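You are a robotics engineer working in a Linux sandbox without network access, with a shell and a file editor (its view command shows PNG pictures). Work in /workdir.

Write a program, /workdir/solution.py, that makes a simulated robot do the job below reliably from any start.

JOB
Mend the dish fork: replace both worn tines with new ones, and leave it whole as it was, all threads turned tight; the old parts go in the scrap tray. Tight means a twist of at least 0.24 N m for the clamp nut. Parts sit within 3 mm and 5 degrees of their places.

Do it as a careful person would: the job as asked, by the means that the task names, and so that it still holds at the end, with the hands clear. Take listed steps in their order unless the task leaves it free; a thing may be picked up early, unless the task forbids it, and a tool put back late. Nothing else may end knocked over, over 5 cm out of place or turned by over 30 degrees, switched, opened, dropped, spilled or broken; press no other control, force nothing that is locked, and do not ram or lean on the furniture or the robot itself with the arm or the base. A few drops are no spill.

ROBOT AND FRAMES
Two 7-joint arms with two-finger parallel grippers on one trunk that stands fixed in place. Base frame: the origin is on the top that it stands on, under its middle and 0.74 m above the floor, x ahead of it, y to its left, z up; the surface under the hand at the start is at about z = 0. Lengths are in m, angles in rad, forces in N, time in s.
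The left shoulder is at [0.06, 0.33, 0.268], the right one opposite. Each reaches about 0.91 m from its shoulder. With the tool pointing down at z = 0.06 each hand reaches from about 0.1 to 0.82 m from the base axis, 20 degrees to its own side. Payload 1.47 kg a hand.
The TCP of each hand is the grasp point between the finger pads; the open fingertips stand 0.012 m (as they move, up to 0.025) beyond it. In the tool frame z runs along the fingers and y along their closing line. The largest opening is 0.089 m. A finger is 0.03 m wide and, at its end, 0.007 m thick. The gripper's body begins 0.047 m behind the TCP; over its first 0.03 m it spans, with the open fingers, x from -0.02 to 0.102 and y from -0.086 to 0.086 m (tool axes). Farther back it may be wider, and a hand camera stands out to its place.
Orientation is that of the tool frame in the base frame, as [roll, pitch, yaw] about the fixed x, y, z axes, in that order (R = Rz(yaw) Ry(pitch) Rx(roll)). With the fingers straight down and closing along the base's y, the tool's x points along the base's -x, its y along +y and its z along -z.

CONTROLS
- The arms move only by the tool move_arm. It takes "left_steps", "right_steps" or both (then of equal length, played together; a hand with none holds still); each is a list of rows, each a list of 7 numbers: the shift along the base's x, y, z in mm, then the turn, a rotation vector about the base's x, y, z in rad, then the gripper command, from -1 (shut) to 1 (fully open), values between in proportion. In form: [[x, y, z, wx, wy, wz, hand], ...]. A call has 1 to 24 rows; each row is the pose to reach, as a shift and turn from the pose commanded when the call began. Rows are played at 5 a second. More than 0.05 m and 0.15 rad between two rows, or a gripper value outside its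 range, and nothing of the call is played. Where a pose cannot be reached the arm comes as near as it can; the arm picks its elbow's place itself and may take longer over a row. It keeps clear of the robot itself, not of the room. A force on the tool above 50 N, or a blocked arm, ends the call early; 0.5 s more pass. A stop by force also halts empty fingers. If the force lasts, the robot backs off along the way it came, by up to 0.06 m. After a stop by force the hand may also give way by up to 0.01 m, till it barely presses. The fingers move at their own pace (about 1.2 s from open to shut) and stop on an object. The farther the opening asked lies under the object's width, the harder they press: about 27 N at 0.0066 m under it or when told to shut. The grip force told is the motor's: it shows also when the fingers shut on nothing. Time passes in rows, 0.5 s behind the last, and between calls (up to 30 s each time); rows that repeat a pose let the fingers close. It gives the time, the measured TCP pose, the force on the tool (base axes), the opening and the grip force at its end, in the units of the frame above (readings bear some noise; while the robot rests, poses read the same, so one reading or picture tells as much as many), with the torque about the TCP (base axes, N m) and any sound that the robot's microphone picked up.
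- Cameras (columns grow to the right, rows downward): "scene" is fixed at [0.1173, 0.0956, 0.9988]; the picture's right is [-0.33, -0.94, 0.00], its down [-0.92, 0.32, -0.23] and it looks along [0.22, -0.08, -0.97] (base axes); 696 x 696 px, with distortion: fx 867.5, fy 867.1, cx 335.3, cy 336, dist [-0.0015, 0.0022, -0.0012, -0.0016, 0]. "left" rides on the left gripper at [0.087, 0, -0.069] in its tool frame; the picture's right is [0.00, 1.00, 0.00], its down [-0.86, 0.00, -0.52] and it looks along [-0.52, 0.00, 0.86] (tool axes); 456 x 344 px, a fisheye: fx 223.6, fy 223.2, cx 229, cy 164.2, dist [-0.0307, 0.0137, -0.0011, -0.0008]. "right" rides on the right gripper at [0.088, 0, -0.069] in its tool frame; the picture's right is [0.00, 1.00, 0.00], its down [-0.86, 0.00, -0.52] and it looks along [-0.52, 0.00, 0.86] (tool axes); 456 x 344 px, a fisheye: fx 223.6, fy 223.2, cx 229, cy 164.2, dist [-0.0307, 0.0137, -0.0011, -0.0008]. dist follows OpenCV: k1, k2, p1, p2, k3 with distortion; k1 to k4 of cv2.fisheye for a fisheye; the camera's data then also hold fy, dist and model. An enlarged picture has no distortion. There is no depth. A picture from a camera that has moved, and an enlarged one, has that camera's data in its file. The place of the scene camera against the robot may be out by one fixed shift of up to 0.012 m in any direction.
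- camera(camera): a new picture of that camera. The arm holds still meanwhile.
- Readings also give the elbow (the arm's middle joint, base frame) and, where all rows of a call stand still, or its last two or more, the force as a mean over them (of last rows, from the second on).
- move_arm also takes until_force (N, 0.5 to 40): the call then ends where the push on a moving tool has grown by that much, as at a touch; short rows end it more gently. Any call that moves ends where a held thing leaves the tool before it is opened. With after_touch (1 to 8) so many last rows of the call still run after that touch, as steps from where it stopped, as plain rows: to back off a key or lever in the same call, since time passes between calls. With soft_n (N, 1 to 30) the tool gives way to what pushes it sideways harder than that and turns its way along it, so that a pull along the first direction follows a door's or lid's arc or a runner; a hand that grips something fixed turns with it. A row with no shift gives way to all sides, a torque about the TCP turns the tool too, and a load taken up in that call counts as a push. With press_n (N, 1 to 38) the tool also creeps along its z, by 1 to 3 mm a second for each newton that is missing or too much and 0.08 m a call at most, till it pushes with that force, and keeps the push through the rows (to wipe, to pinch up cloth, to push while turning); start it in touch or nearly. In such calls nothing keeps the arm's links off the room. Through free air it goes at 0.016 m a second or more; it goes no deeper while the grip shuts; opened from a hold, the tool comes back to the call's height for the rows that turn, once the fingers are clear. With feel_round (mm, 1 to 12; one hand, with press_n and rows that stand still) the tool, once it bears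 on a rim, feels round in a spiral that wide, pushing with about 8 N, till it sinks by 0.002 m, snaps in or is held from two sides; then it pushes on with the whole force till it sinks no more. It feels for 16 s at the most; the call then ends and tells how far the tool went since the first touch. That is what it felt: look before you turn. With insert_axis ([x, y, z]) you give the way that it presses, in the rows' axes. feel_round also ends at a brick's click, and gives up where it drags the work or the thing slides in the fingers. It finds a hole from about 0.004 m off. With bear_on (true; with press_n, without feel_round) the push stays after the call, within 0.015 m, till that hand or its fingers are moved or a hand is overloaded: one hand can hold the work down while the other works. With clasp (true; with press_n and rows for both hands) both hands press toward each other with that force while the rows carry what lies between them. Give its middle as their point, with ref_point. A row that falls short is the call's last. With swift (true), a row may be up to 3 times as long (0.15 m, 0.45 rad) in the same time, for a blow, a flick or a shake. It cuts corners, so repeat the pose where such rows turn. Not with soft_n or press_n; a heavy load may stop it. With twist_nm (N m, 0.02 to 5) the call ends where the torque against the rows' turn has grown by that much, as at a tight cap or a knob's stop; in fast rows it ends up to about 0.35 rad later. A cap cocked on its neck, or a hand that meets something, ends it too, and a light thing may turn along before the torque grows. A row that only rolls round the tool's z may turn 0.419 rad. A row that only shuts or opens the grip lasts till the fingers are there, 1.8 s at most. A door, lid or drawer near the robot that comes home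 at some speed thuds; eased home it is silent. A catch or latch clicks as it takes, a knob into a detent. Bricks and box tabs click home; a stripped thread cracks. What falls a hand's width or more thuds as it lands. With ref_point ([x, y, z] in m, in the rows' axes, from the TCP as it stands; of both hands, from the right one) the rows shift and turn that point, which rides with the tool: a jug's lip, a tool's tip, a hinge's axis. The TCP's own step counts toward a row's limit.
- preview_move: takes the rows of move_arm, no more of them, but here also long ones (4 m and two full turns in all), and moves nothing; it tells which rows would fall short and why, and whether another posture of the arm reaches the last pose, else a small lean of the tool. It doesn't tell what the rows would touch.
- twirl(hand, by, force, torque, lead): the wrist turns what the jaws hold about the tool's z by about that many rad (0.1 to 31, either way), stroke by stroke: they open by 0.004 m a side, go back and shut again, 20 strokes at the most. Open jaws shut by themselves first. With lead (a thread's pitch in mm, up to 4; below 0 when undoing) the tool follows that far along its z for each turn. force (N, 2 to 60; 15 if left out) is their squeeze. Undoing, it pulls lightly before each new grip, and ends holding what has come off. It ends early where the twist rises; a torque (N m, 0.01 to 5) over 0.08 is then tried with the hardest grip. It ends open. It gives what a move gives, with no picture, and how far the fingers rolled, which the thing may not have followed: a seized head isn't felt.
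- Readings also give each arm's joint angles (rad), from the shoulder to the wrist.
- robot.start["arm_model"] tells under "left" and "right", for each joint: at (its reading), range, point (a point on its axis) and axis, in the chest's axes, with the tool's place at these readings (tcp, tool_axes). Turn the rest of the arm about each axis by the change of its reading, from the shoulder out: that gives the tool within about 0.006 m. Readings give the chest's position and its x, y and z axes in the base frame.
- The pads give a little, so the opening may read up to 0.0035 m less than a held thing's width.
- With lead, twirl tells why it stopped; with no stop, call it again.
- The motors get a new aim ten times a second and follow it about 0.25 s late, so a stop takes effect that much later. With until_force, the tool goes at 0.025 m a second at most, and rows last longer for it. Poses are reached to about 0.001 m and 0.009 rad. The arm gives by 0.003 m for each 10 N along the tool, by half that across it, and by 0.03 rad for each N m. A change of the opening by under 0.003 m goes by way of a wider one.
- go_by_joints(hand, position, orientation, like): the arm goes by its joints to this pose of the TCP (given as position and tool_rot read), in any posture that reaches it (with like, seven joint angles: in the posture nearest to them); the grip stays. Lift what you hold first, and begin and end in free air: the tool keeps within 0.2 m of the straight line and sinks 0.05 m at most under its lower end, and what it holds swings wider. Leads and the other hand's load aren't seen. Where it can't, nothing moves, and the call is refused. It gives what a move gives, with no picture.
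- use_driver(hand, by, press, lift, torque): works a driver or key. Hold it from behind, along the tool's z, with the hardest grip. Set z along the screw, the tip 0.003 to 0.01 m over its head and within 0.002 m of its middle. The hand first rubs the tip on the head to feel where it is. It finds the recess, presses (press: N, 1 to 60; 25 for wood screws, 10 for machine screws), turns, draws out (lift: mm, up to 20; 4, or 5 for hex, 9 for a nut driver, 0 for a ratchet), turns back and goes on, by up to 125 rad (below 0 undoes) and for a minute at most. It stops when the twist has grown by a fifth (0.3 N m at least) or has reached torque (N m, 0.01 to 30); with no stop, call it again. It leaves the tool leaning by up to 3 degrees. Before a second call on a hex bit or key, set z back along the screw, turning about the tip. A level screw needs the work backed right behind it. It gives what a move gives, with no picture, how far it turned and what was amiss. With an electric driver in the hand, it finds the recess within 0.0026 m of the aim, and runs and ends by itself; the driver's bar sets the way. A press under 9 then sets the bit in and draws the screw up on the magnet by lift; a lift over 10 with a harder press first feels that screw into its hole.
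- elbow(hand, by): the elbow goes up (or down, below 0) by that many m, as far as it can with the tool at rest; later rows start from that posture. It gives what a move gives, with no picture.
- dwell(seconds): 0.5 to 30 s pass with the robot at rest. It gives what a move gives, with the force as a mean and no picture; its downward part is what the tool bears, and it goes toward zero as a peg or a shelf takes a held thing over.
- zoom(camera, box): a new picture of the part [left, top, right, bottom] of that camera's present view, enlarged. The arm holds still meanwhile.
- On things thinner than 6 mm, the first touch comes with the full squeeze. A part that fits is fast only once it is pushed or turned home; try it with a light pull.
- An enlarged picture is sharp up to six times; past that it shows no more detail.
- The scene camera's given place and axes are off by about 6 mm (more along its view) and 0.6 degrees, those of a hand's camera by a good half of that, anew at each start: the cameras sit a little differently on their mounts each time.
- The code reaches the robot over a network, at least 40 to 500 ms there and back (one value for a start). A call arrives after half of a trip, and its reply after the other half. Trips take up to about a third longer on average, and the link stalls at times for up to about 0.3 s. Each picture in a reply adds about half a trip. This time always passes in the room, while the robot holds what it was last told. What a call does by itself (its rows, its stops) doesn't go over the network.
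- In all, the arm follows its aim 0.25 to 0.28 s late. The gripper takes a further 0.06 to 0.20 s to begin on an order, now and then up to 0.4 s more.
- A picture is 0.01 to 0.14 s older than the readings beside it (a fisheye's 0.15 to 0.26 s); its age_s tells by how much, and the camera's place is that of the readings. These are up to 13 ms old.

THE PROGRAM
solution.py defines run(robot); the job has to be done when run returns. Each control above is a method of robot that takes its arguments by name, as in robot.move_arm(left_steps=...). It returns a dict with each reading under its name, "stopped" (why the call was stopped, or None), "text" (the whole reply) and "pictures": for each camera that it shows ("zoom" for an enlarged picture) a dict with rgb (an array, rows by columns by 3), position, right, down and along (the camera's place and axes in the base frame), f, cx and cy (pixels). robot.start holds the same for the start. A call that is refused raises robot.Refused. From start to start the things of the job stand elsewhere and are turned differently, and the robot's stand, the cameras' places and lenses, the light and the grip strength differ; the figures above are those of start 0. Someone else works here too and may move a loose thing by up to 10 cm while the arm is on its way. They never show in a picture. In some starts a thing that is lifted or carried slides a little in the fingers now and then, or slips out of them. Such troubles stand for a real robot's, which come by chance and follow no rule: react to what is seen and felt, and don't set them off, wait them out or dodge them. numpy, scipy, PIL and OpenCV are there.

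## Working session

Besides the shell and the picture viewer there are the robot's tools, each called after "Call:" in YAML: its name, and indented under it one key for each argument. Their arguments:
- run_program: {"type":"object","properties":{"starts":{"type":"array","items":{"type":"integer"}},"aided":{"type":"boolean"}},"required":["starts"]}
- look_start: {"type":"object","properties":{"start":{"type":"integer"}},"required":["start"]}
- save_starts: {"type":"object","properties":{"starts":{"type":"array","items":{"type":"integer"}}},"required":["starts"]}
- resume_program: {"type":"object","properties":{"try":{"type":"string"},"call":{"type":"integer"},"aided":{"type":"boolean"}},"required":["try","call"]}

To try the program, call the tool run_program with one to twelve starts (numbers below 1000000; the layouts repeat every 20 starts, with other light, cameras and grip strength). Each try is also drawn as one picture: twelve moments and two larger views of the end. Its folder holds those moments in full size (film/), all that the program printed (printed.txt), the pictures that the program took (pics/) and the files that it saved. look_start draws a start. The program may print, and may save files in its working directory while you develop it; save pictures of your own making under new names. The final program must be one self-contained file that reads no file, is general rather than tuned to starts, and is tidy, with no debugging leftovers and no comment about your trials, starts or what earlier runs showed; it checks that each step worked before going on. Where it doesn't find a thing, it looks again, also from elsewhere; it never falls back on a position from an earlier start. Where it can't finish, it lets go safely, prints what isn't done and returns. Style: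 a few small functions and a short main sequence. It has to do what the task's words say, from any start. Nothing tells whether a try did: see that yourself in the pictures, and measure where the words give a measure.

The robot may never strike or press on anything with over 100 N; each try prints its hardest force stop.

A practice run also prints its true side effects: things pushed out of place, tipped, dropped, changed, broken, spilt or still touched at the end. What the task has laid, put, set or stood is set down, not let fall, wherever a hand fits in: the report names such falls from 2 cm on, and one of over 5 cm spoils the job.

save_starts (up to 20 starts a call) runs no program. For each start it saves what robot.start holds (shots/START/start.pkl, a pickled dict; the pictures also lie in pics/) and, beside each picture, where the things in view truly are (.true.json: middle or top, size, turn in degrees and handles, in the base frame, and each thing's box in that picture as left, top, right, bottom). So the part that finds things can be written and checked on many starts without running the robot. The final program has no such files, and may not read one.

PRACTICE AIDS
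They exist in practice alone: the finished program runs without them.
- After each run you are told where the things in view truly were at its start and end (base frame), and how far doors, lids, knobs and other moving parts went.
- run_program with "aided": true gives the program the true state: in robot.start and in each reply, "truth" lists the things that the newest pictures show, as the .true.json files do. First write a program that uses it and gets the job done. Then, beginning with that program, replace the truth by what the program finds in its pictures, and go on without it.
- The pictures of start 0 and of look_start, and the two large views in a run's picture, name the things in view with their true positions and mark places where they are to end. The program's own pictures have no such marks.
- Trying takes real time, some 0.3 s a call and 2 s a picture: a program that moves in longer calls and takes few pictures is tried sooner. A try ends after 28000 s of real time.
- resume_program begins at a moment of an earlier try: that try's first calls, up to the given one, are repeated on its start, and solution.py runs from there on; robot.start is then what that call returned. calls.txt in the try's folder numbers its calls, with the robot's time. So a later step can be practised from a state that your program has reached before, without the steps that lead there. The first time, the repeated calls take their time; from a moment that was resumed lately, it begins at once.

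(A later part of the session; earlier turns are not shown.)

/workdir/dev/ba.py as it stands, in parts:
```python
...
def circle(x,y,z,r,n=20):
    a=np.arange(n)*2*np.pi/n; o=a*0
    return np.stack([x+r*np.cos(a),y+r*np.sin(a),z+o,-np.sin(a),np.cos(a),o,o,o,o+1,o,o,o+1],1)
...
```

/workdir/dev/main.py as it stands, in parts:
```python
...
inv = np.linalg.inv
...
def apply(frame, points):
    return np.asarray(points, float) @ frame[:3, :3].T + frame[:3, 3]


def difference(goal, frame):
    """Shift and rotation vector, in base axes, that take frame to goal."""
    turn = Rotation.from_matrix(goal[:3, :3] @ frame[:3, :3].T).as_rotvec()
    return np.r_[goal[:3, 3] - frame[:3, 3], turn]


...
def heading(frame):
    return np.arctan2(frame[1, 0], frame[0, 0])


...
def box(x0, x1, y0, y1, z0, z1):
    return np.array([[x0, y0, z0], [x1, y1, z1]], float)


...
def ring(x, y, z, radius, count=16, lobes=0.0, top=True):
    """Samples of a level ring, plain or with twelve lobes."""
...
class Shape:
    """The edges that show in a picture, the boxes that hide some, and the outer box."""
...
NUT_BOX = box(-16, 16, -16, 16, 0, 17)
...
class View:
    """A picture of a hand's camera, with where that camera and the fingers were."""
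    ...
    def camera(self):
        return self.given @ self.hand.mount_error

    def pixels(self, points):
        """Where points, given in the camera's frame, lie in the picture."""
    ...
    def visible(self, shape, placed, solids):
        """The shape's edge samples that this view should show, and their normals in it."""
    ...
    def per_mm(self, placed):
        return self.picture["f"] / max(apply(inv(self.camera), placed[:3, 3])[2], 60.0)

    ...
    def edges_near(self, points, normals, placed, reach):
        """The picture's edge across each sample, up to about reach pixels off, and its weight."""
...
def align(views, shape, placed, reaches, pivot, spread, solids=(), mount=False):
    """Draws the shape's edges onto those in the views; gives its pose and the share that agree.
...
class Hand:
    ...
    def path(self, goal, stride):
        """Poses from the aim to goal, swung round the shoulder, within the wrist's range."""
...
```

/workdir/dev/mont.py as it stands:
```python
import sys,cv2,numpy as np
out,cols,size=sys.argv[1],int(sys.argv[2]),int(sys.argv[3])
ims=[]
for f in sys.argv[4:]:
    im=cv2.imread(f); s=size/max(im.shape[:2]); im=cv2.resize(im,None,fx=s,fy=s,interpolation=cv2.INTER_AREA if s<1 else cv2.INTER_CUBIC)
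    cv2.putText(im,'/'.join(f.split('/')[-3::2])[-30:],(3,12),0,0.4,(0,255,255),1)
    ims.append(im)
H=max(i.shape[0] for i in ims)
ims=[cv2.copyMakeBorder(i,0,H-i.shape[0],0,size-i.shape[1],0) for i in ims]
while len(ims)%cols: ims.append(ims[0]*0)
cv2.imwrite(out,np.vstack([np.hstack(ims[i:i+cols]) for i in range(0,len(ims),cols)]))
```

```bash
cd /workdir; cat runs/011_start0/printed.txt | cut -c1-260; ls runs/011_start0
```

```text
  spot FORK ['(273.0,21.0,45.0 yaw 89.0 tilt 0.0)', '(327.0,27.0,45.0 yaw 89.0 tilt 0.0)']
    #1 7s move r [ 249.9 -550.   349.4] rot [3.141, 0.0, -3.14] o 88.7 g 0 F [-0.3, 0.5, 0.4] q2,7 -1.4 -2.9 ez 0.36  
measure_fork  [sim 7 real 10]
    #2 10s move l [ 297.2 -110.3  190.3] rot [-3.136, 0.003, -1.592] o 88.8 g 0 F [0.3, -0.5, -0.1] q2,7 0.2 -0.6 ez 0.55  
  fit 1 FORK (294.1,-96.3,0.0 yaw 90.2 tilt 0.0) share 0.48 d [-3.82 -6.27  0.    0.    0.    1.25] cpu 0.8
  fit 2 FORK (293.6,-96.1,-1.9 yaw 90.1 tilt 0.0) share 0.68 d [-0.55  0.16 -1.92  0.    0.   -0.16] cpu 0.6
    #4 16s move l [323.9 -76.1 214.5] rot [3.141, -0.003, 0.007] o 88.8 g 0 F [-0.2, -0.7, 0.0] q2,7 0.1 1.0 ez 0.56  
  fit 3 FORK (293.4,-102.3,0.0 yaw 90.1 tilt 0.0) share 0.48 d [-0.77 -6.09  0.    0.    0.   -0.14] cpu 0.4
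  fit 4 FORK (293.0,-102.6,-1.6 yaw 90.1 tilt 0.0) share 0.66 d [-0.33 -0.21 -1.58  0.    0.    0.01] cpu 0.7
    #6 22s move l [274.8 -82.  214.5] rot [-3.14, -0.001, -2.515] o 88.8 g 0 F [0.2, 0.6, -0.5] q2,7 -0.0 -1.4 ez 0.56  
    #7 24s move l [262.8 -82.6 214.6] rot [3.139, 0.002, -3.138] o 88.8 g 0 F [-0.2, 0.2, 0.3] q2,7 -0.0 -2.0 ez 0.56  
  fit 5 FORK (299.3,-96.7,0.0 yaw 90.2 tilt 0.0) share 0.55 d [5.97 5.65 0.   0.   0.   0.08] cpu 0.4
  fit 6 FORK (300.0,-96.7,-2.0 yaw 90.2 tilt 0.0) share 0.68 d [ 0.67 -0.04 -2.01  0.    0.    0.07] cpu 0.6
    #9 30s move l [283.7 -57.5 192.8] rot [3.14, 0.002, -0.59] o 88.8 g 0 F [-0.1, -0.2, 0.2] q2,7 -0.0 0.5 ez 0.56  
    #10 34s move l [299.1 -36.1 174.7] rot [-3.14, 0.002, 1.573] o 88.8 g 0 F [0.9, -0.5, -0.5] q2,7 -0.0 2.6 ez 0.56  
  fit 7 FORK (298.7,-102.1,0.0 yaw 89.8 tilt 0.0) share 0.51 d [-0.68 -5.4   0.    0.    0.   -0.4 ] cpu 0.4
  fit 8 FORK (299.1,-103.8,-1.6 yaw 90.0 tilt 0.0) share 0.63 d [ 0.47 -1.73 -1.59  0.    0.    0.23] cpu 0.6
  MOUNT [-2.46 -3.26 -3.67 -4.32 -2.01  9.05] fork (296.1,-99.7,0.0 yaw 89.6 tilt 0.0) 0.65
survey  [sim 34 real 51]
    #12 41s move l [ 299.2 -102.8  267.2] rot [3.138, 0.0, -0.944] o 88.8 g 0 F [0.3, -0.1, 0.0] q2,7 0.1 0.1 ez 0.56  
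    #13 43s move l [ 296.8 -119.9  290.3] rot [3.14, -0.002, -1.571] o 88.8 g 0 F [-0.9, 0.0, 0.5] q2,7 0.1 -0.5 ez 0.56  
    #15 48s move l [306.4  59.7 290.4] rot [-3.14, 0.004, 0.943] o 88.8 g 0 F [0.4, 0.6, 0.9] q2,7 -0.4 1.8 ez 0.56  
    #16 50s move l [296.5 100.7 290.8] rot [3.141, 0.003, 1.574] o 88.8 g 0 F [-0.9, 0.4, -0.6] q2,7 -0.5 2.3 ez 0.55  
  spot NEW_TINE ['(380.8,47.3,0.0 yaw 97.0 tilt 0.0)', '(434.8,14.3,0.0 yaw 86.7 tilt 0.0)']
  spot TRAY ['(359.8,257.3,0.0 yaw 3.4 tilt 0.0)']
set_aside hood [sim 50 real 77]
pick hood [sim 50 real 77]
    #18 58s move l [296.2 -99.9 149.2] rot [-3.14, 0.002, -0.005] o 72.0 g 0 F [0.2, -0.1, -0.1] q2,7 0.2 1.1 ez 0.55  
  fit 9 HOOD (296.0,-100.2,37.0 yaw 89.5 tilt 0.0) share 0.89 d [-0.11 -0.51  0.    0.    0.   -0.02] cpu 0.3
    #20 60s move l [ 296.3 -100.7  109.6] rot [-3.14, 0.002, -0.012] o 72.0 g 0 F [-0.2, -0.1, -0.2] q2,7 0.2 1.1 ez 0.54  
    #21 62s move l [ 296.3 -100.    89.8] rot [-3.14, 0.002, -0.012] o 72.0 g 0 F [-0.8, 0.1, -0.7] q2,7 0.3 1.1 ez 0.54 {'until_force': 5} 
    #22 64s move l [296.3 -99.7  90. ] rot [-3.14, 0.002, -0.012] o 55.6 g 27 F [-0.8, -0.8, 0.7] q2,7 0.3 1.1 ez 0.54  
    #23 66s move l [ 296.2 -100.6  118.7] rot [-3.14, 0.002, -0.012] o 55.6 g 26 F [0.5, -0.5, -0.6] q2,7 0.2 1.1 ez 0.54  ['heard: pop']
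place hood [sim 66 real 96]
    #24 68s move l [ 296.8 -100.1  159.5] rot [3.14, 0.0, -0.012] o 55.6 g 26 F [0.0, -0.2, -0.1] q2,7 0.1 1.1 ez 0.55  
    #25 69s move l [ 136.2 -139.6  158.9] rot [3.14, 0.0, -0.012] o 55.6 g 26 F [0.2, 0.2, 0.4] q2,7 0.1 1.4 ez 0.56  
    #26 71s move l [ 136.8 -139.1   72.3] rot [-3.138, 0.002, -0.012] o 55.6 g 26 F [0.9, -0.9, -0.1] q2,7 0.3 1.4 ez 0.54  
  fit 10 HOOD (136.0,-139.4,19.7 yaw 89.5 tilt 0.2) share 0.87 d [-0.5   0.1   0.39 -0.    0.13 -0.05] cpu 0.4
    #28 73s move l [ 136.8 -139.3   59.9] rot [-3.138, 0.0, -0.012] o 55.6 g 27 F [-0.7, 0.3, -0.2] q2,7 0.3 1.5 ez 0.54  
    #29 75s move l [ 137.1 -140.    52.8] rot [-3.14, 0.002, -0.012] o 55.6 g 26 F [0.6, 0.2, 0.4] q2,7 0.3 1.5 ez 0.53 {'until_force': 4.0} ["stopped in row 6 (left hand): the force on the tool changed by as much as was asked; the commanded pose now lies on t
    #30 77s move l [ 137.5 -139.1   52.9] rot [-3.14, 0.002, -0.012] o 72.6 g 0 F [-0.2, 0.5, -0.1] q2,7 0.3 1.5 ez 0.53  
    #31 79s move l [ 136.  -139.   112.7] rot [-3.14, 0.002, -0.012] o 72.6 g 0 F [-0.6, 0.0, 0.4] q2,7 0.2 1.4 ez 0.55  
undo_nut nut [sim 79 real 113]
    #32 81s move l [ 136.2 -138.7  136.1] rot [-3.14, 0.002, -0.012] o 72.6 g 0 F [0.1, 0.1, 0.4] q2,7 0.1 1.4 ez 0.55  
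    #33 84s move l [296.1 -99.3 136.5] rot [3.14, -0.002, -1.315] o 48.4 g 0 F [0.6, 0.3, 0.3] q2,7 0.2 -0.2 ez 0.55  
    #34 85s move l [296.3 -99.7 113.7] rot [-3.141, -0.002, -1.315] o 48.4 g 0 F [-0.5, -0.3, 0.5] q2,7 0.2 -0.2 ez 0.54  
    #35 86s move l [296.  -99.5  93.3] rot [-3.141, -0.002, -1.315] o 48.4 g 0 F [0.5, 0.8, 0.2] q2,7 0.3 -0.2 ez 0.54  
    #36 153s twir l [296.2 -99.4  97.5] rot [-3.134, -0.012, 1.662] o 46.1 g 0 F [0.2, -0.1, 0.3] q2,7 0.3 2.7 ez 0.54 {'by': -30.787608005179976, 'lead': -1.25, 'torque': 1.0} ['fingers rolled: -15.533', 'strokes: 6']
    #37 215s twir l [ 296.3 -100.5  100.1] rot [-3.136, -0.007, 1.672] o 46.1 g 0 F [0.9, 0.0, -0.5] q2,7 0.2 2.8 ez 0.54 {'by': -30.787608005179976, 'lead': -1.25} ['fingers rolled: -12.566', 'strokes: 5']
    #38 275s twir l [ 296.1 -100.7  107.5] rot [3.138, 0.007, 1.677] o 30.9 g 26 F [0.2, -0.4, -1.2] q2,7 0.2 2.8 ez 0.54 {'by': -30.787608005179976, 'lead': -1.25} ['fingers rolled: -12.566', 'strokes: 5', 'stopped: it has come off its thread and is still hel
    #39 276s move l [ 296.8 -100.1  123. ] rot [3.138, 0.007, 1.677] o 30.9 g 27 F [0.5, 0.3, -0.2] q2,7 0.2 2.8 ez 0.55  
set_aside nut [sim 276 real 353]
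place nut [sim 276 real 353]
    #40 278s move l [296.6 -99.8 135.8] rot [3.138, 0.007, 1.677] o 30.9 g 27 F [-0.6, -0.6, -0.6] q2,7 0.2 2.8 ez 0.55  
    #41 283s move l [193.3 -51.8 136. ] rot [-3.141, 0.002, -0.819] o 30.9 g 27 F [0.0, 0.1, -1.3] q2,7 -0.1 0.4 ez 0.56  
    #42 285s move l [175.7 -39.1 135.6] rot [3.141, 0.0, -1.314] o 30.9 g 27 F [-0.5, -0.9, -0.5] q2,7 -0.1 -0.1 ez 0.57  
    #43 286s move l [175.9 -39.6  45.9] rot [3.141, 0.0, -1.314] o 30.9 g 27 F [0.4, 0.2, 0.1] q2,7 0.1 -0.0 ez 0.56  
  fit 11 NUT (175.8,-39.7,19.0 yaw 89.8 tilt 1.2) share 0.76 d [-0.12 -0.14 -0.39 -0.78 -1.    0.06] cpu 0.5
    #45 288s move l [177.3 -39.9  34.2] rot [3.133, 0.018, -1.323] o 30.9 g 27 F [-0.2, -0.4, 0.0] q2,7 0.1 -0.0 ez 0.55  
    #46 289s move l [177.3 -40.   34.4] rot [3.133, 0.018, -1.323] o 30.9 g 27 F [0.7, 0.3, -0.2] q2,7 0.1 -0.0 ez 0.55  
    #47 290s move l [176.3 -39.7  35.2] rot [3.126, 0.023, -1.314] o 30.9 g 27 F [-0.5, 0.0, -0.9] q2,7 0.1 -0.0 ez 0.55  
    #48 292s move l [176.2 -39.6  35.1] rot [3.126, 0.023, -1.314] o 30.9 g 27 F [0.5, -0.6, 0.0] q2,7 0.1 -0.0 ez 0.55  
    #49 293s move l [176.5 -39.8  34.9] rot [3.128, 0.011, -1.314] o 30.9 g 27 F [0.8, -0.9, 0.0] q2,7 0.1 -0.0 ez 0.55  
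    #50 295s move l [176.8 -40.6  27.7] rot [3.128, 0.011, -1.314] o 30.9 g 27 F [-1.1, 0.3, 0.2] q2,7 0.2 0.0 ez 0.55 {'until_force': 4.0} ["stopped in row 6 (left hand): the force on the tool changed by as much as was asked; the commanded pose now lies on th
    #51 296s move l [176.8 -40.5  27.6] rot [3.128, 0.011, -1.314] o 47.9 g 0 F [0.6, -0.6, 0.3] q2,7 0.2 0.0 ez 0.55  
    #52 298s move l [176.9 -39.9  88. ] rot [3.128, 0.009, -1.314] o 47.9 g 0 F [0.9, -0.3, -0.5] q2,7 -0.0 -0.1 ez 0.56  
set_aside clamp plate [sim 298 real 391]
pick clamp plate [sim 298 real 391]
    #53 300s move l [177.2 -39.7 136. ] rot [3.128, 0.009, -1.314] o 47.9 g 0 F [0.3, 0.0, 0.0] q2,7 -0.1 -0.1 ez 0.57  
    #54 302s move l [295.4 -99.9 136.5] rot [3.138, 0.009, -1.583] o 88.8 g 0 F [-0.5, -1.2, -0.4] q2,7 0.2 -0.5 ez 0.55  
  fit 12 PLATE (295.7,-99.7,57.0 yaw 89.5 tilt 0.0) share 0.97 d [-0.43  0.01  0.    0.    0.   -0.06] cpu 0.3
    #56 304s move l [295.4 -99.9  95.3] rot [-3.14, -0.002, -1.583] o 88.8 g 0 F [-0.1, 0.1, 0.0] q2,7 0.3 -0.4 ez 0.54  
    #57 306s move l [295.7 -99.6  74.2] rot [-3.14, 0.0, -1.583] o 88.8 g 0 F [-0.6, 0.2, -0.2] q2,7 0.3 -0.4 ez 0.53 {'until_force': 5} 
    #58 309s move l [295.8 -99.9  74.7] rot [-3.138, -0.002, -1.583] o 76.1 g 27 F [-0.2, 0.7, 0.6] q2,7 0.3 -0.4 ez 0.53  
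    #59 311s move l [295.7 -99.7 102.6] rot [-3.138, -0.002, -1.583] o 76.1 g 26 F [-0.3, 0.3, -0.6] q2,7 0.2 -0.4 ez 0.54  
place clamp plate [sim 311 real 412]
    #60 312s move l [295.4 -99.3 135.9] rot [-3.138, -0.002, -1.583] o 76.1 g 26 F [0.6, 0.1, -0.2] q2,7 0.2 -0.5 ez 0.55  
    #61 315s move l [177.2 119.8 135.6] rot [-3.138, -0.002, -1.583] o 76.1 g 26 F [0.1, 0.0, -1.1] q2,7 -0.8 -0.6 ez 0.52  
    #62 317s move l [176.9 119.9  38. ] rot [-3.138, -0.002, -1.583] o 76.1 g 26 F [0.9, -0.2, -0.3] q2,7 -0.4 -0.6 ez 0.56  
  fit 13 PLATE (176.9,119.3,21.1 yaw 89.3 tilt 0.3) share 0.99 d [ 0.08 -0.78  0.76  0.27  0.09 -0.23] cpu 0.3
    #64 319s move l [176.1 121.   24.3] rot [-3.138, -0.002, -1.583] o 76.1 g 27 F [0.1, -1.0, -1.6] q2,7 -0.3 -0.6 ez 0.57  
    #65 321s move l [176.3 120.4  17.9] rot [-3.138, -0.002, -1.583] o 76.1 g 27 F [0.1, -0.5, -0.3] q2,7 -0.2 -0.6 ez 0.56 {'until_force': 4.0} ["stopped in row 6 (left hand): the force on the tool changed by as much as was asked; the commanded pose now lies 
    #66 322s move l [176.  120.6  17.8] rot [-3.138, -0.002, -1.583] o 88.7 g 0 F [-0.7, 0.5, -0.4] q2,7 -0.2 -0.6 ez 0.56  
    #67 324s move l [175.7 120.7  77.7] rot [-3.136, -0.003, -1.574] o 88.7 g 0 F [0.0, 0.0, -0.4] q2,7 -0.6 -0.6 ez 0.54  
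scrap worn tine [sim 324 real 442]
pick worn tine [sim 324 real 442]
    #68 326s move l [175.5 121.2 135. ] rot [-3.136, -0.005, -1.574] o 88.7 g 0 F [0.3, 0.4, -0.9] q2,7 -0.8 -0.6 ez 0.51  
    #69 328s move l [323.6 -42.6 135.9] rot [3.142, 0.0, -1.576] o 32.7 g 0 F [-0.1, -0.9, -0.1] q2,7 0.1 -0.6 ez 0.56  
    #70 329s move l [322.5 -43.6 132.1] rot [3.142, -0.002, -1.576] o 32.7 g 0 F [-0.2, 0.0, -0.3] q2,7 0.1 -0.6 ez 0.56  
  fit 14 WORN_TINE (321.5,-100.0,45.0 yaw 89.4 tilt 0.0) share 0.98 d [-0.66 -0.08  0.    0.    0.   -0.15] cpu 0.3
    #72 332s move l [321.2 -43.8  92.1] rot [3.14, 0.002, -1.583] o 32.7 g 0 F [0.2, 0.8, -0.4] q2,7 0.2 -0.6 ez 0.55  
    #73 333s move l [322.1 -44.   92. ] rot [-3.141, 0.0, -1.583] o 32.7 g 0 F [0.7, 0.9, 0.7] q2,7 0.2 -0.6 ez 0.55  
    #74 335s move l [322.1 -44.2  71.9] rot [-3.141, 0.0, -1.583] o 32.7 g 0 F [-0.4, 1.3, 0.2] q2,7 0.2 -0.6 ez 0.54 {'until_force': 5} 
    #75 336s move l [322.1 -44.2  71.8] rot [-3.141, 0.0, -1.583] o 20.2 g 27 F [0.5, -0.1, 0.8] q2,7 0.2 -0.6 ez 0.54  
    #76 339s move l [321.8 -45.  100.8] rot [-3.141, 0.0, -1.583] o 20.2 g 27 F [-0.2, 0.4, 0.2] q2,7 0.1 -0.6 ez 0.55  
    #77 340s move l [322.8 -44.3 136.5] rot [-3.141, 0.0, -1.583] o 20.2 g 27 F [0.2, -0.3, -0.8] q2,7 0.1 -0.6 ez 0.56  
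    #78 344s move l [393.4 238.7 136.4] rot [-3.138, -0.004, 0.056] o 20.2 g 27 F [0.4, -0.7, -0.3] q2,7 -0.3 0.3 ez 0.56  
  fit 15 TRAY (354.1,259.1,0.0 yaw 3.8 tilt 0.0) share 0.77 d [-5.7   1.84  0.    0.    0.    0.43] cpu 0.4
place worn tine [sim 344 real 470]
    #80 346s move l [388.6 241.8  74.5] rot [3.136, -0.002, 0.063] o 20.2 g 27 F [0.3, -1.0, 0.1] q2,7 -0.1 0.3 ez 0.57  
  fit 16 WORN_TINE (445.2,244.1,49.3 yaw -176.9 tilt 2.0) share 0.98 d [ 0.85 -1.06  1.51  0.15 -1.83 -0.6 ] cpu 0.3
    #82 348s move l [388.7 241.9  62.8] rot [3.141, 0.03, 0.077] o 20.2 g 27 F [0.7, -0.4, -0.7] q2,7 -0.1 0.3 ez 0.57  
    #83 352s move l [389.1 241.3  31.8] rot [-3.142, 0.037, 0.075] o 20.2 g 27 F [-0.2, -0.3, 0.2] q2,7 0.0 0.3 ez 0.56 {'until_force': 4.0} ["stopped in row 18 (left hand): the force on the tool changed by as much as was asked; the commanded pose now lies on 
    #84 354s move l [389.  241.4  31.8] rot [-3.142, 0.037, 0.075] o 33.0 g 0 F [-0.1, -0.1, -0.1] q2,7 0.0 0.3 ez 0.56  
    #85 355s move l [389.3 242.1  92.6] rot [-3.141, 0.035, 0.075] o 33.0 g 0 F [-0.4, -0.1, -0.3] q2,7 -0.2 0.3 ez 0.57  
scrap worn tine [sim 355 real 489]
pick worn tine [sim 355 real 489]
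    #86 357s move l [388.7 242.1 135.3] rot [-3.141, 0.035, 0.077] o 33.0 g 0 F [0.2, -0.7, -1.5] q2,7 -0.3 0.3 ez 0.56  
    #87 360s move l [269.6 -43.3 135.6] rot [-3.14, 0.0, -1.576] o 33.0 g 0 F [0.1, -0.5, -0.1] q2,7 -0.0 -0.5 ez 0.56  
    #88 362s move l [270.3 -43.2 131.6] rot [-3.14, 0.0, -1.574] o 33.0 g 0 F [-0.2, 0.2, -0.4] q2,7 0.0 -0.5 ez 0.56  
  fit 17 WORN_TINE (269.7,-99.9,45.0 yaw 89.6 tilt 0.0) share 0.96 d [-0.45 -0.41  0.    0.    0.    0.  ] cpu 0.4
    #90 364s move l [270.2 -43.6  91.6] rot [-3.14, 0.0, -1.574] o 33.0 g 0 F [-0.1, 0.4, -0.2] q2,7 0.1 -0.5 ez 0.56  
    #91 366s move l [270.3 -43.9  71.6] rot [-3.14, 0.0, -1.581] o 33.0 g 0 F [-1.0, -0.9, 0.2] q2,7 0.1 -0.5 ez 0.55 {'until_force': 5} 
    #92 367s move l [270.3 -43.8  71.7] rot [-3.14, 0.0, -1.581] o 19.8 g 27 F [0.1, -0.6, -0.5] q2,7 0.1 -0.5 ez 0.55  
    #93 370s move l [270.1 -43.9  98.4] rot [-3.14, 0.0, -1.581] o 0.1 g 20 F [-0.1, 0.5, 0.3] q2,7 0.1 -0.5 ez 0.56  ['stopped in row 7 (left hand): the held thing left the tool; the commanded pose is now the measured one']
TROUBLE the worn tine has left the fingers
Traceback (most recent call last):
  File "solution.py", line 935, in run
    try: _run(_Spy(robot))
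         ~~~~^^^^^^^^^^^^^
  File "solution.py", line 866, in run
    bench.scrap(part, tray, side)
    ~~~~~~~~~~~^^^^^^^^^^^^^^^^^^
  File "solution.py", line 926, in g
    print(f'{name} {getattr(a[0], "name", "") if a else ""} [sim {_STATE["t"]:.0f} real {_time.time() - _T0:.0f}]'); return f(self, *a, **k)
                                                                                                                            ~^^^^^^^^^^^^^^^
  File "solution.py", line 785, in scrap
    self.pick(part)
    ~~~~~~~~~^^^^^^
  File "solution.py", line 926, in g
    print(f'{name} {getattr(a[0], "name", "") if a else ""} [sim {_STATE["t"]:.0f} real {_time.time() - _T0:.0f}]'); return f(self, *a, **k)
                                                                                                                            ~^^^^^^^^^^^^^^^
  File "solution.py", line 715, in pick
    hand.rise(tool[2, 3] + 28, stride=5)
    ~~~~~~~~~^^^^^^^^^^^^^^^^^^^^^^^^^^^
  File "solution.py", line 499, in rise
    self.move(at_height(self.aim, z), stride=stride)
    ~~~~~~~~~^^^^^^^^^^^^^^^^^^^^^^^^^^^^^^^^^^^^^^^
  File "solution.py", line 477, in move
    self.check_load()
    ~~~~~~~~~~~~~~~^^
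  File "solution.py", line 519, in check_load
    raise Trouble(f"the {name} has left the fingers")
<run_path>.Trouble: the worn tine has left the fingers

END sim 370 real 507                                                                                                                                                                                                                                                
calls.txt
film
film.png
fit_001.pkl
fit_001.png
fit_002.pkl
fit_002.png
fit_003.pkl
fit_003.png
fit_004.pkl
fit_004.png
fit_005.pkl
fit_005.png
fit_006.pkl
fit_006.png
fit_007.pkl
fit_007.png
fit_008.pkl
fit_008.png
fit_009.pkl
fit_009.png
fit_010.pkl
fit_010.png
fit_011.pkl
fit_011.png
fit_012.pkl
fit_012.png
fit_013.pkl
fit_013.png
fit_014.pkl
fit_014.png
fit_015.pkl
fit_015.png
fit_016.pkl
fit_016.png
fit_017.pkl
fit_017.png
pics
printed.txt
solution.py
```

View /workdir/runs/011_start0/film.png

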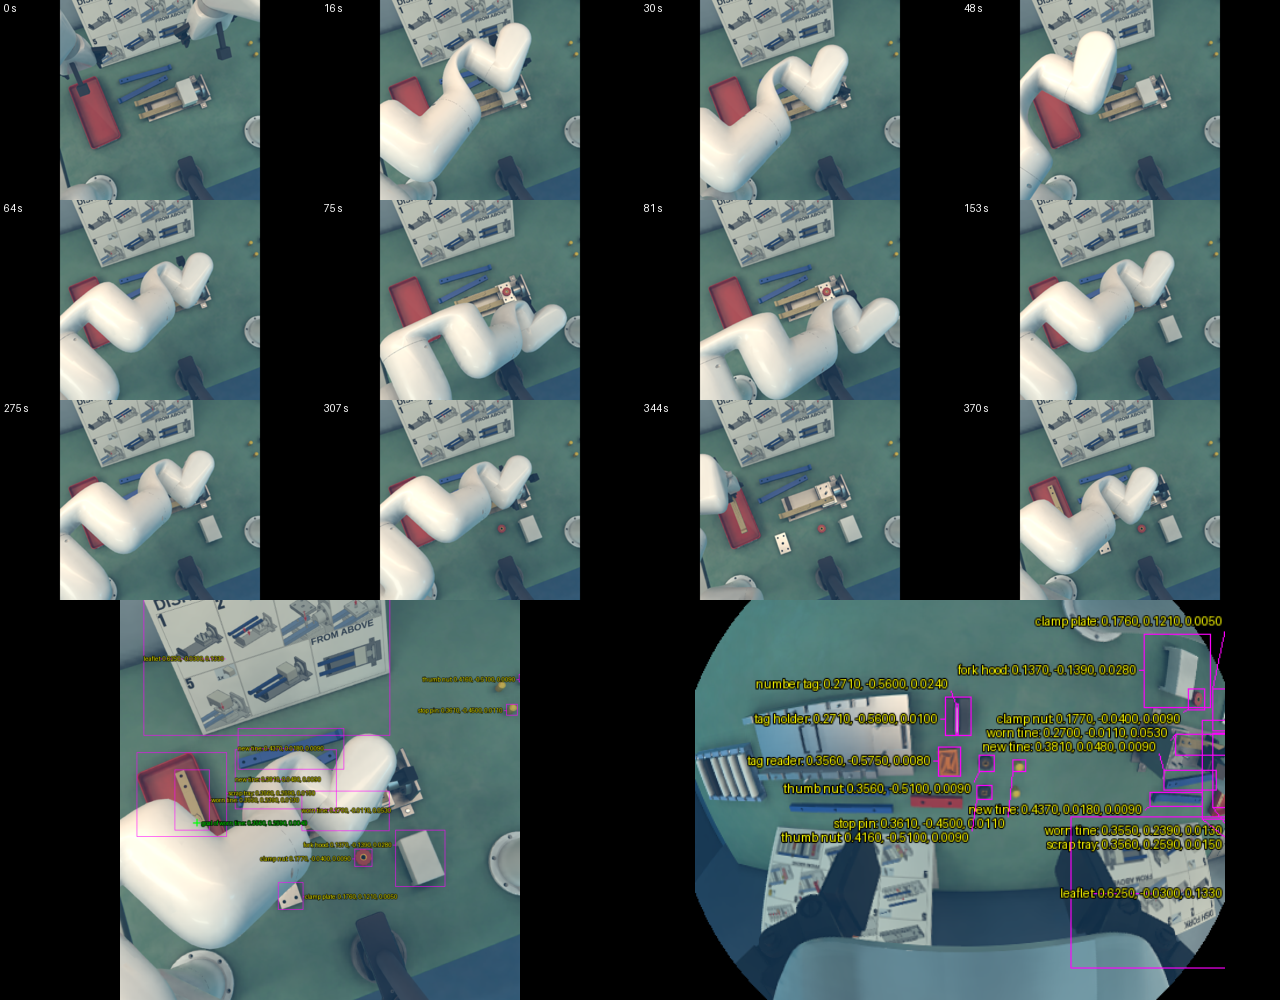

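```bash
cd /workdir; R=runs/011_start0; python dev/mont.py tmp/m.png 4 456 $R/fit_002.png $R/fit_004.png $R/fit_006.png $R/fit_008.png $R/fit_009.png $R/fit_010.png $R/fit_011.png $R/fit_012.png $R/fit_013.png $R/fit_014.png $R/fit_015.png $R/fit_016.png; tail -5 $R/calls.txt | cut -c1-300; ls $R/film
```

```text
89 361.7 s zoom
90 363.9 s move_arm
91 365.6 s move_arm
92 367.4 s move_arm
93 369.6 s move_arm
00_0s.png
01_16s.png
02_30s.png
03_48s.png
04_64s.png
05_75s.png
06_81s.png
07_153s.png
08_275s.png
09_307s.png
10_344s.png
11_370s.png
```

View /workdir/tmp/m.png

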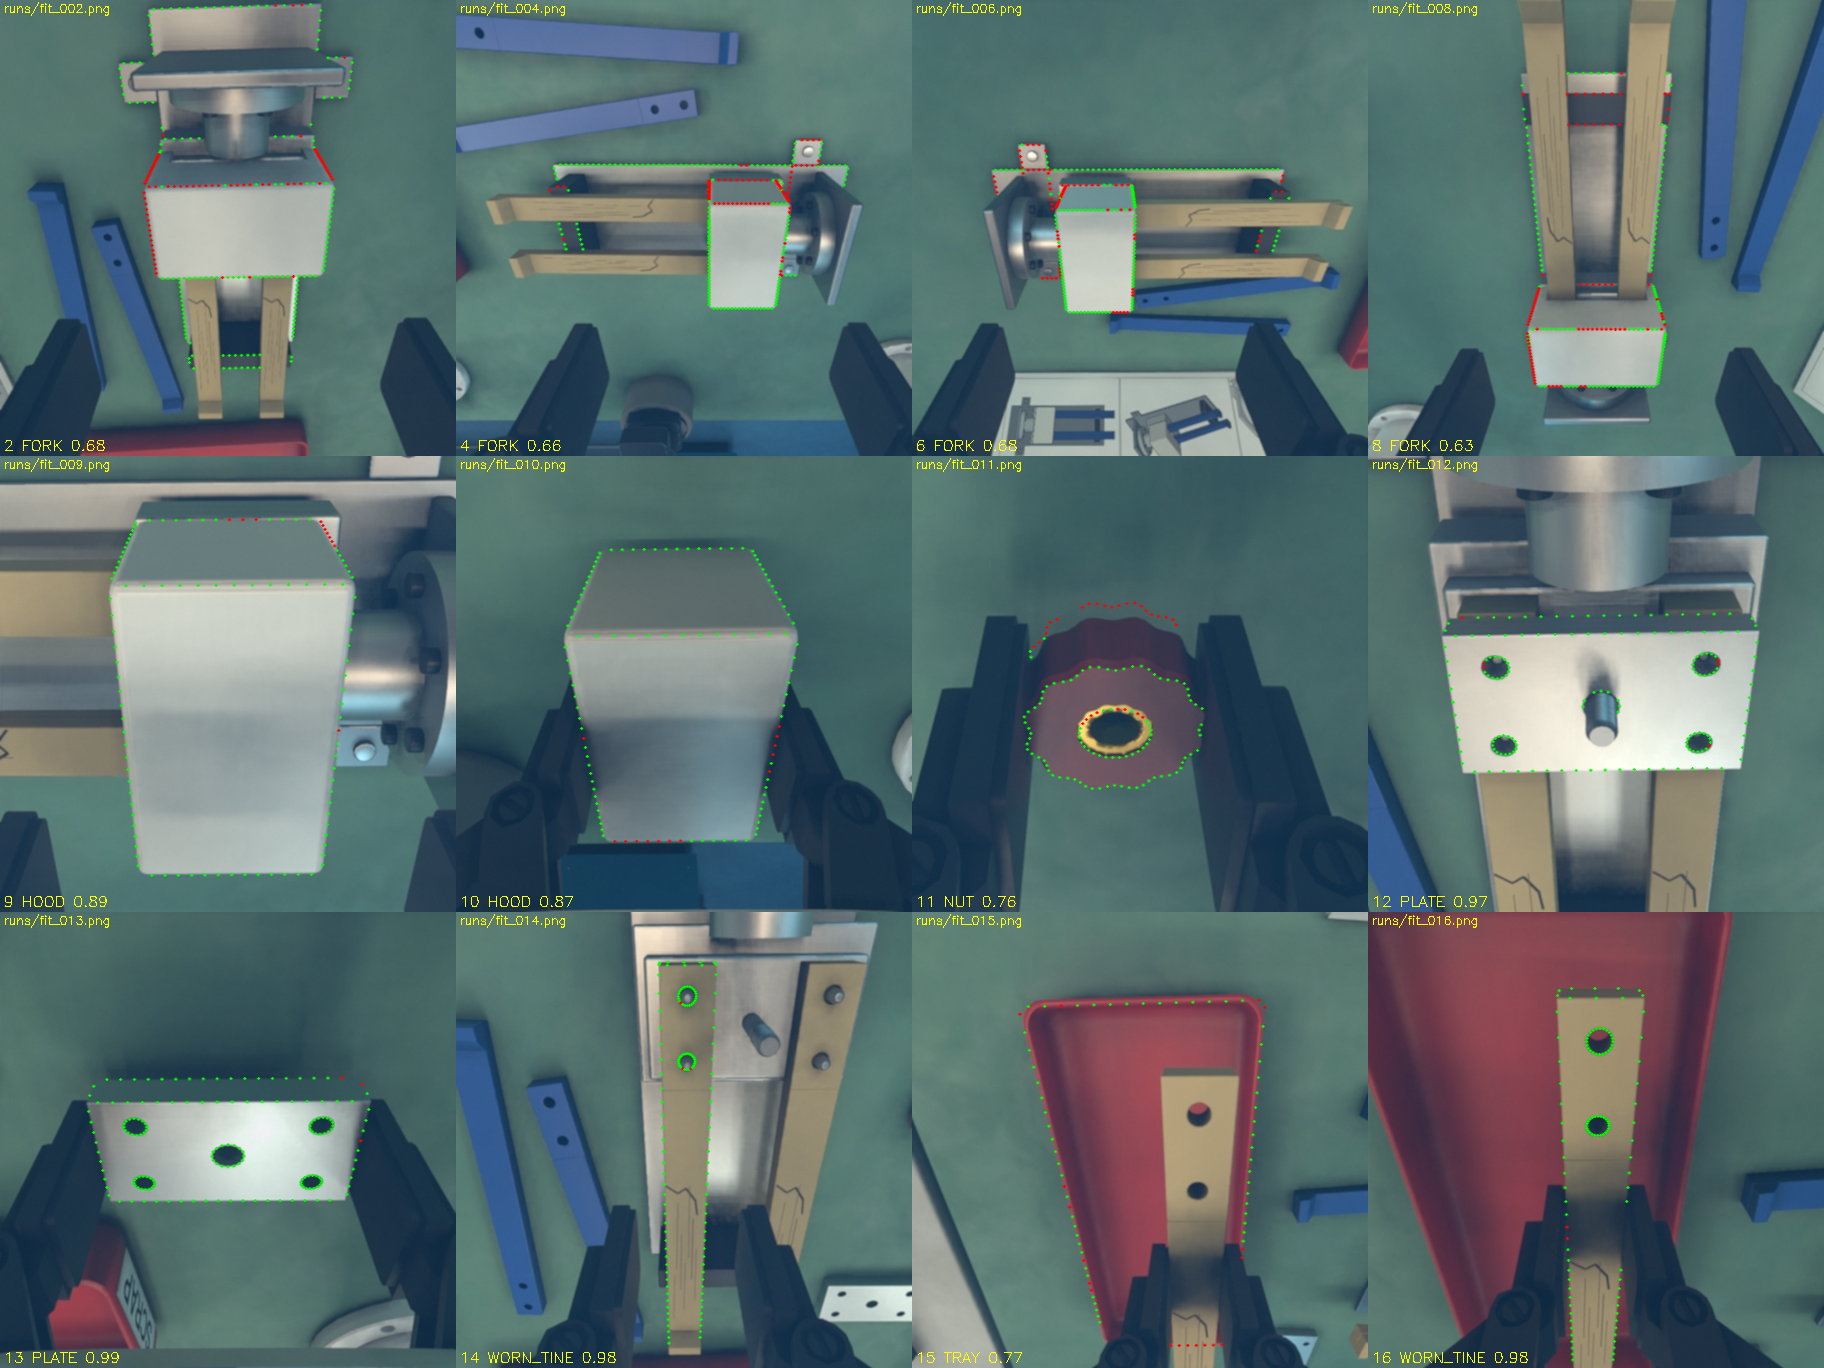

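```bash
cd /workdir; cat > dev/off.py <<'EOF'
import sys,pickle,importlib; sys.path.insert(0,'/workdir/dev')
import numpy as np, cv2
import main as M
from main import *
np.set_printoptions(precision=2,suppress=True,linewidth=200)
class H: pass
def load(f,hand=None):
    d=pickle.load(open(f,'rb')); p=d['picture']; p['rgb']=cv2.imdecode(p['rgb'],-1)
    if hand is None:
        hand=H(); hand.mount_error=d['mount_error']; hand.table=d['table']
    hand.tool=d['gripper'][0]; hand.opening=2*d['gripper'][1][0][0,1]
    v=View(p,hand); d['view']=v
    return d
def ps(T): return f"({T[0,3]:.2f},{T[1,3]:.2f},{T[2,3]:.2f} yaw {np.degrees(heading(T)):.2f} tilt {np.degrees(np.arccos(min(1,abs(T[2,2])))):.1f})"
def draw(view,shape,placed,solids=(),tag='',s=2):
    im=cv2.resize(view.picture['rgb'][:,:,::-1],None,fx=s,fy=s,interpolation=cv2.INTER_CUBIC)
    pts,nn=view.visible(shape,placed,solids)
    e,w=view.edges_near(pts,nn,placed,max(0.5*view.per_mm(placed),1.5))
    px=view.pixels(apply(inv(view.camera)@placed,pts))
    for a,b,c in zip(px,e,w):
        ok=np.hypot(*(a-b))<0.45*view.per_mm(placed) and c>0.1
        cv2.circle(im,tuple(np.round(((a+.5)*s-.5)*16).astype(int).tolist()),16,(0,255,0) if ok else (0,0,255),-1,cv2.LINE_AA,4)
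    cv2.putText(im,tag,(3,im.shape[0]-6),0,0.6,(0,255,255),1)
    return im
EOF
cat > tmp/a.py <<'EOF'
import sys; sys.path.insert(0,'dev')
from off import *
d=load('runs/011_start0/fit_011.pkl'); v=d['view']
best=[]
for zt in (16,16.5,17):
  for zb in (2.5,3,3.5,4):
    for r,l in ((15.3,.7),(15.2,.6),(15.4,.5)):
      for ri in (4.6,6.0):
        S=Shape([ring(0,0,zt,r,72,l),ring(0,0,zb,r,72,l,top=False),ring(0,0,17,ri,32)],[box(-11,11,-11,11,0,15)],NUT_BOX,'red',12)
        p,s=align([v],S,d['guess'],(1,.8,.5),d['pivot'],(5,1,5,0,0,.2))
        best.append((s,zt,zb,r,l,ri,p,S))
best.sort(key=lambda t:-t[0])
for b in best[:8]: print(b[:6],difference(b[6],d['guess']))
cv2.imwrite('tmp/a.png',draw(v,best[0][7],best[0][6]))
EOF
python tmp/a.py
```

```text
(0.917910447761194, 16.5, 3.5, 15.2, 0.6, 6.0) [-0.53  0.62 -0.85  0.    0.    0.  ]
(0.9007633587786259, 17, 4, 15.4, 0.5, 4.6) [-0.81  1.55 -2.26  0.    0.    0.  ]
(0.8992248062015504, 17, 4, 15.3, 0.7, 6.0) [-0.72  1.27 -2.01  0.    0.    0.  ]
(0.8955223880597015, 16.5, 4, 15.2, 0.6, 6.0) [-0.46  0.34 -0.62  0.    0.    0.01]
(0.8939393939393939, 16, 3, 15.2, 0.6, 6.0) [-0.55  0.71 -0.44  0.    0.    0.  ]
(0.8923076923076924, 16, 3, 15.4, 0.5, 6.0) [-0.88  1.76 -1.42  0.    0.    0.  ]
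(0.8923076923076924, 16.5, 3.5, 15.4, 0.5, 6.0) [-0.84  1.65 -1.79  0.    0.    0.  ]
(0.8914728682170543, 16, 4, 15.4, 0.5, 6.0) [-0.61  0.82 -0.67  0.    0.    0.01]
```

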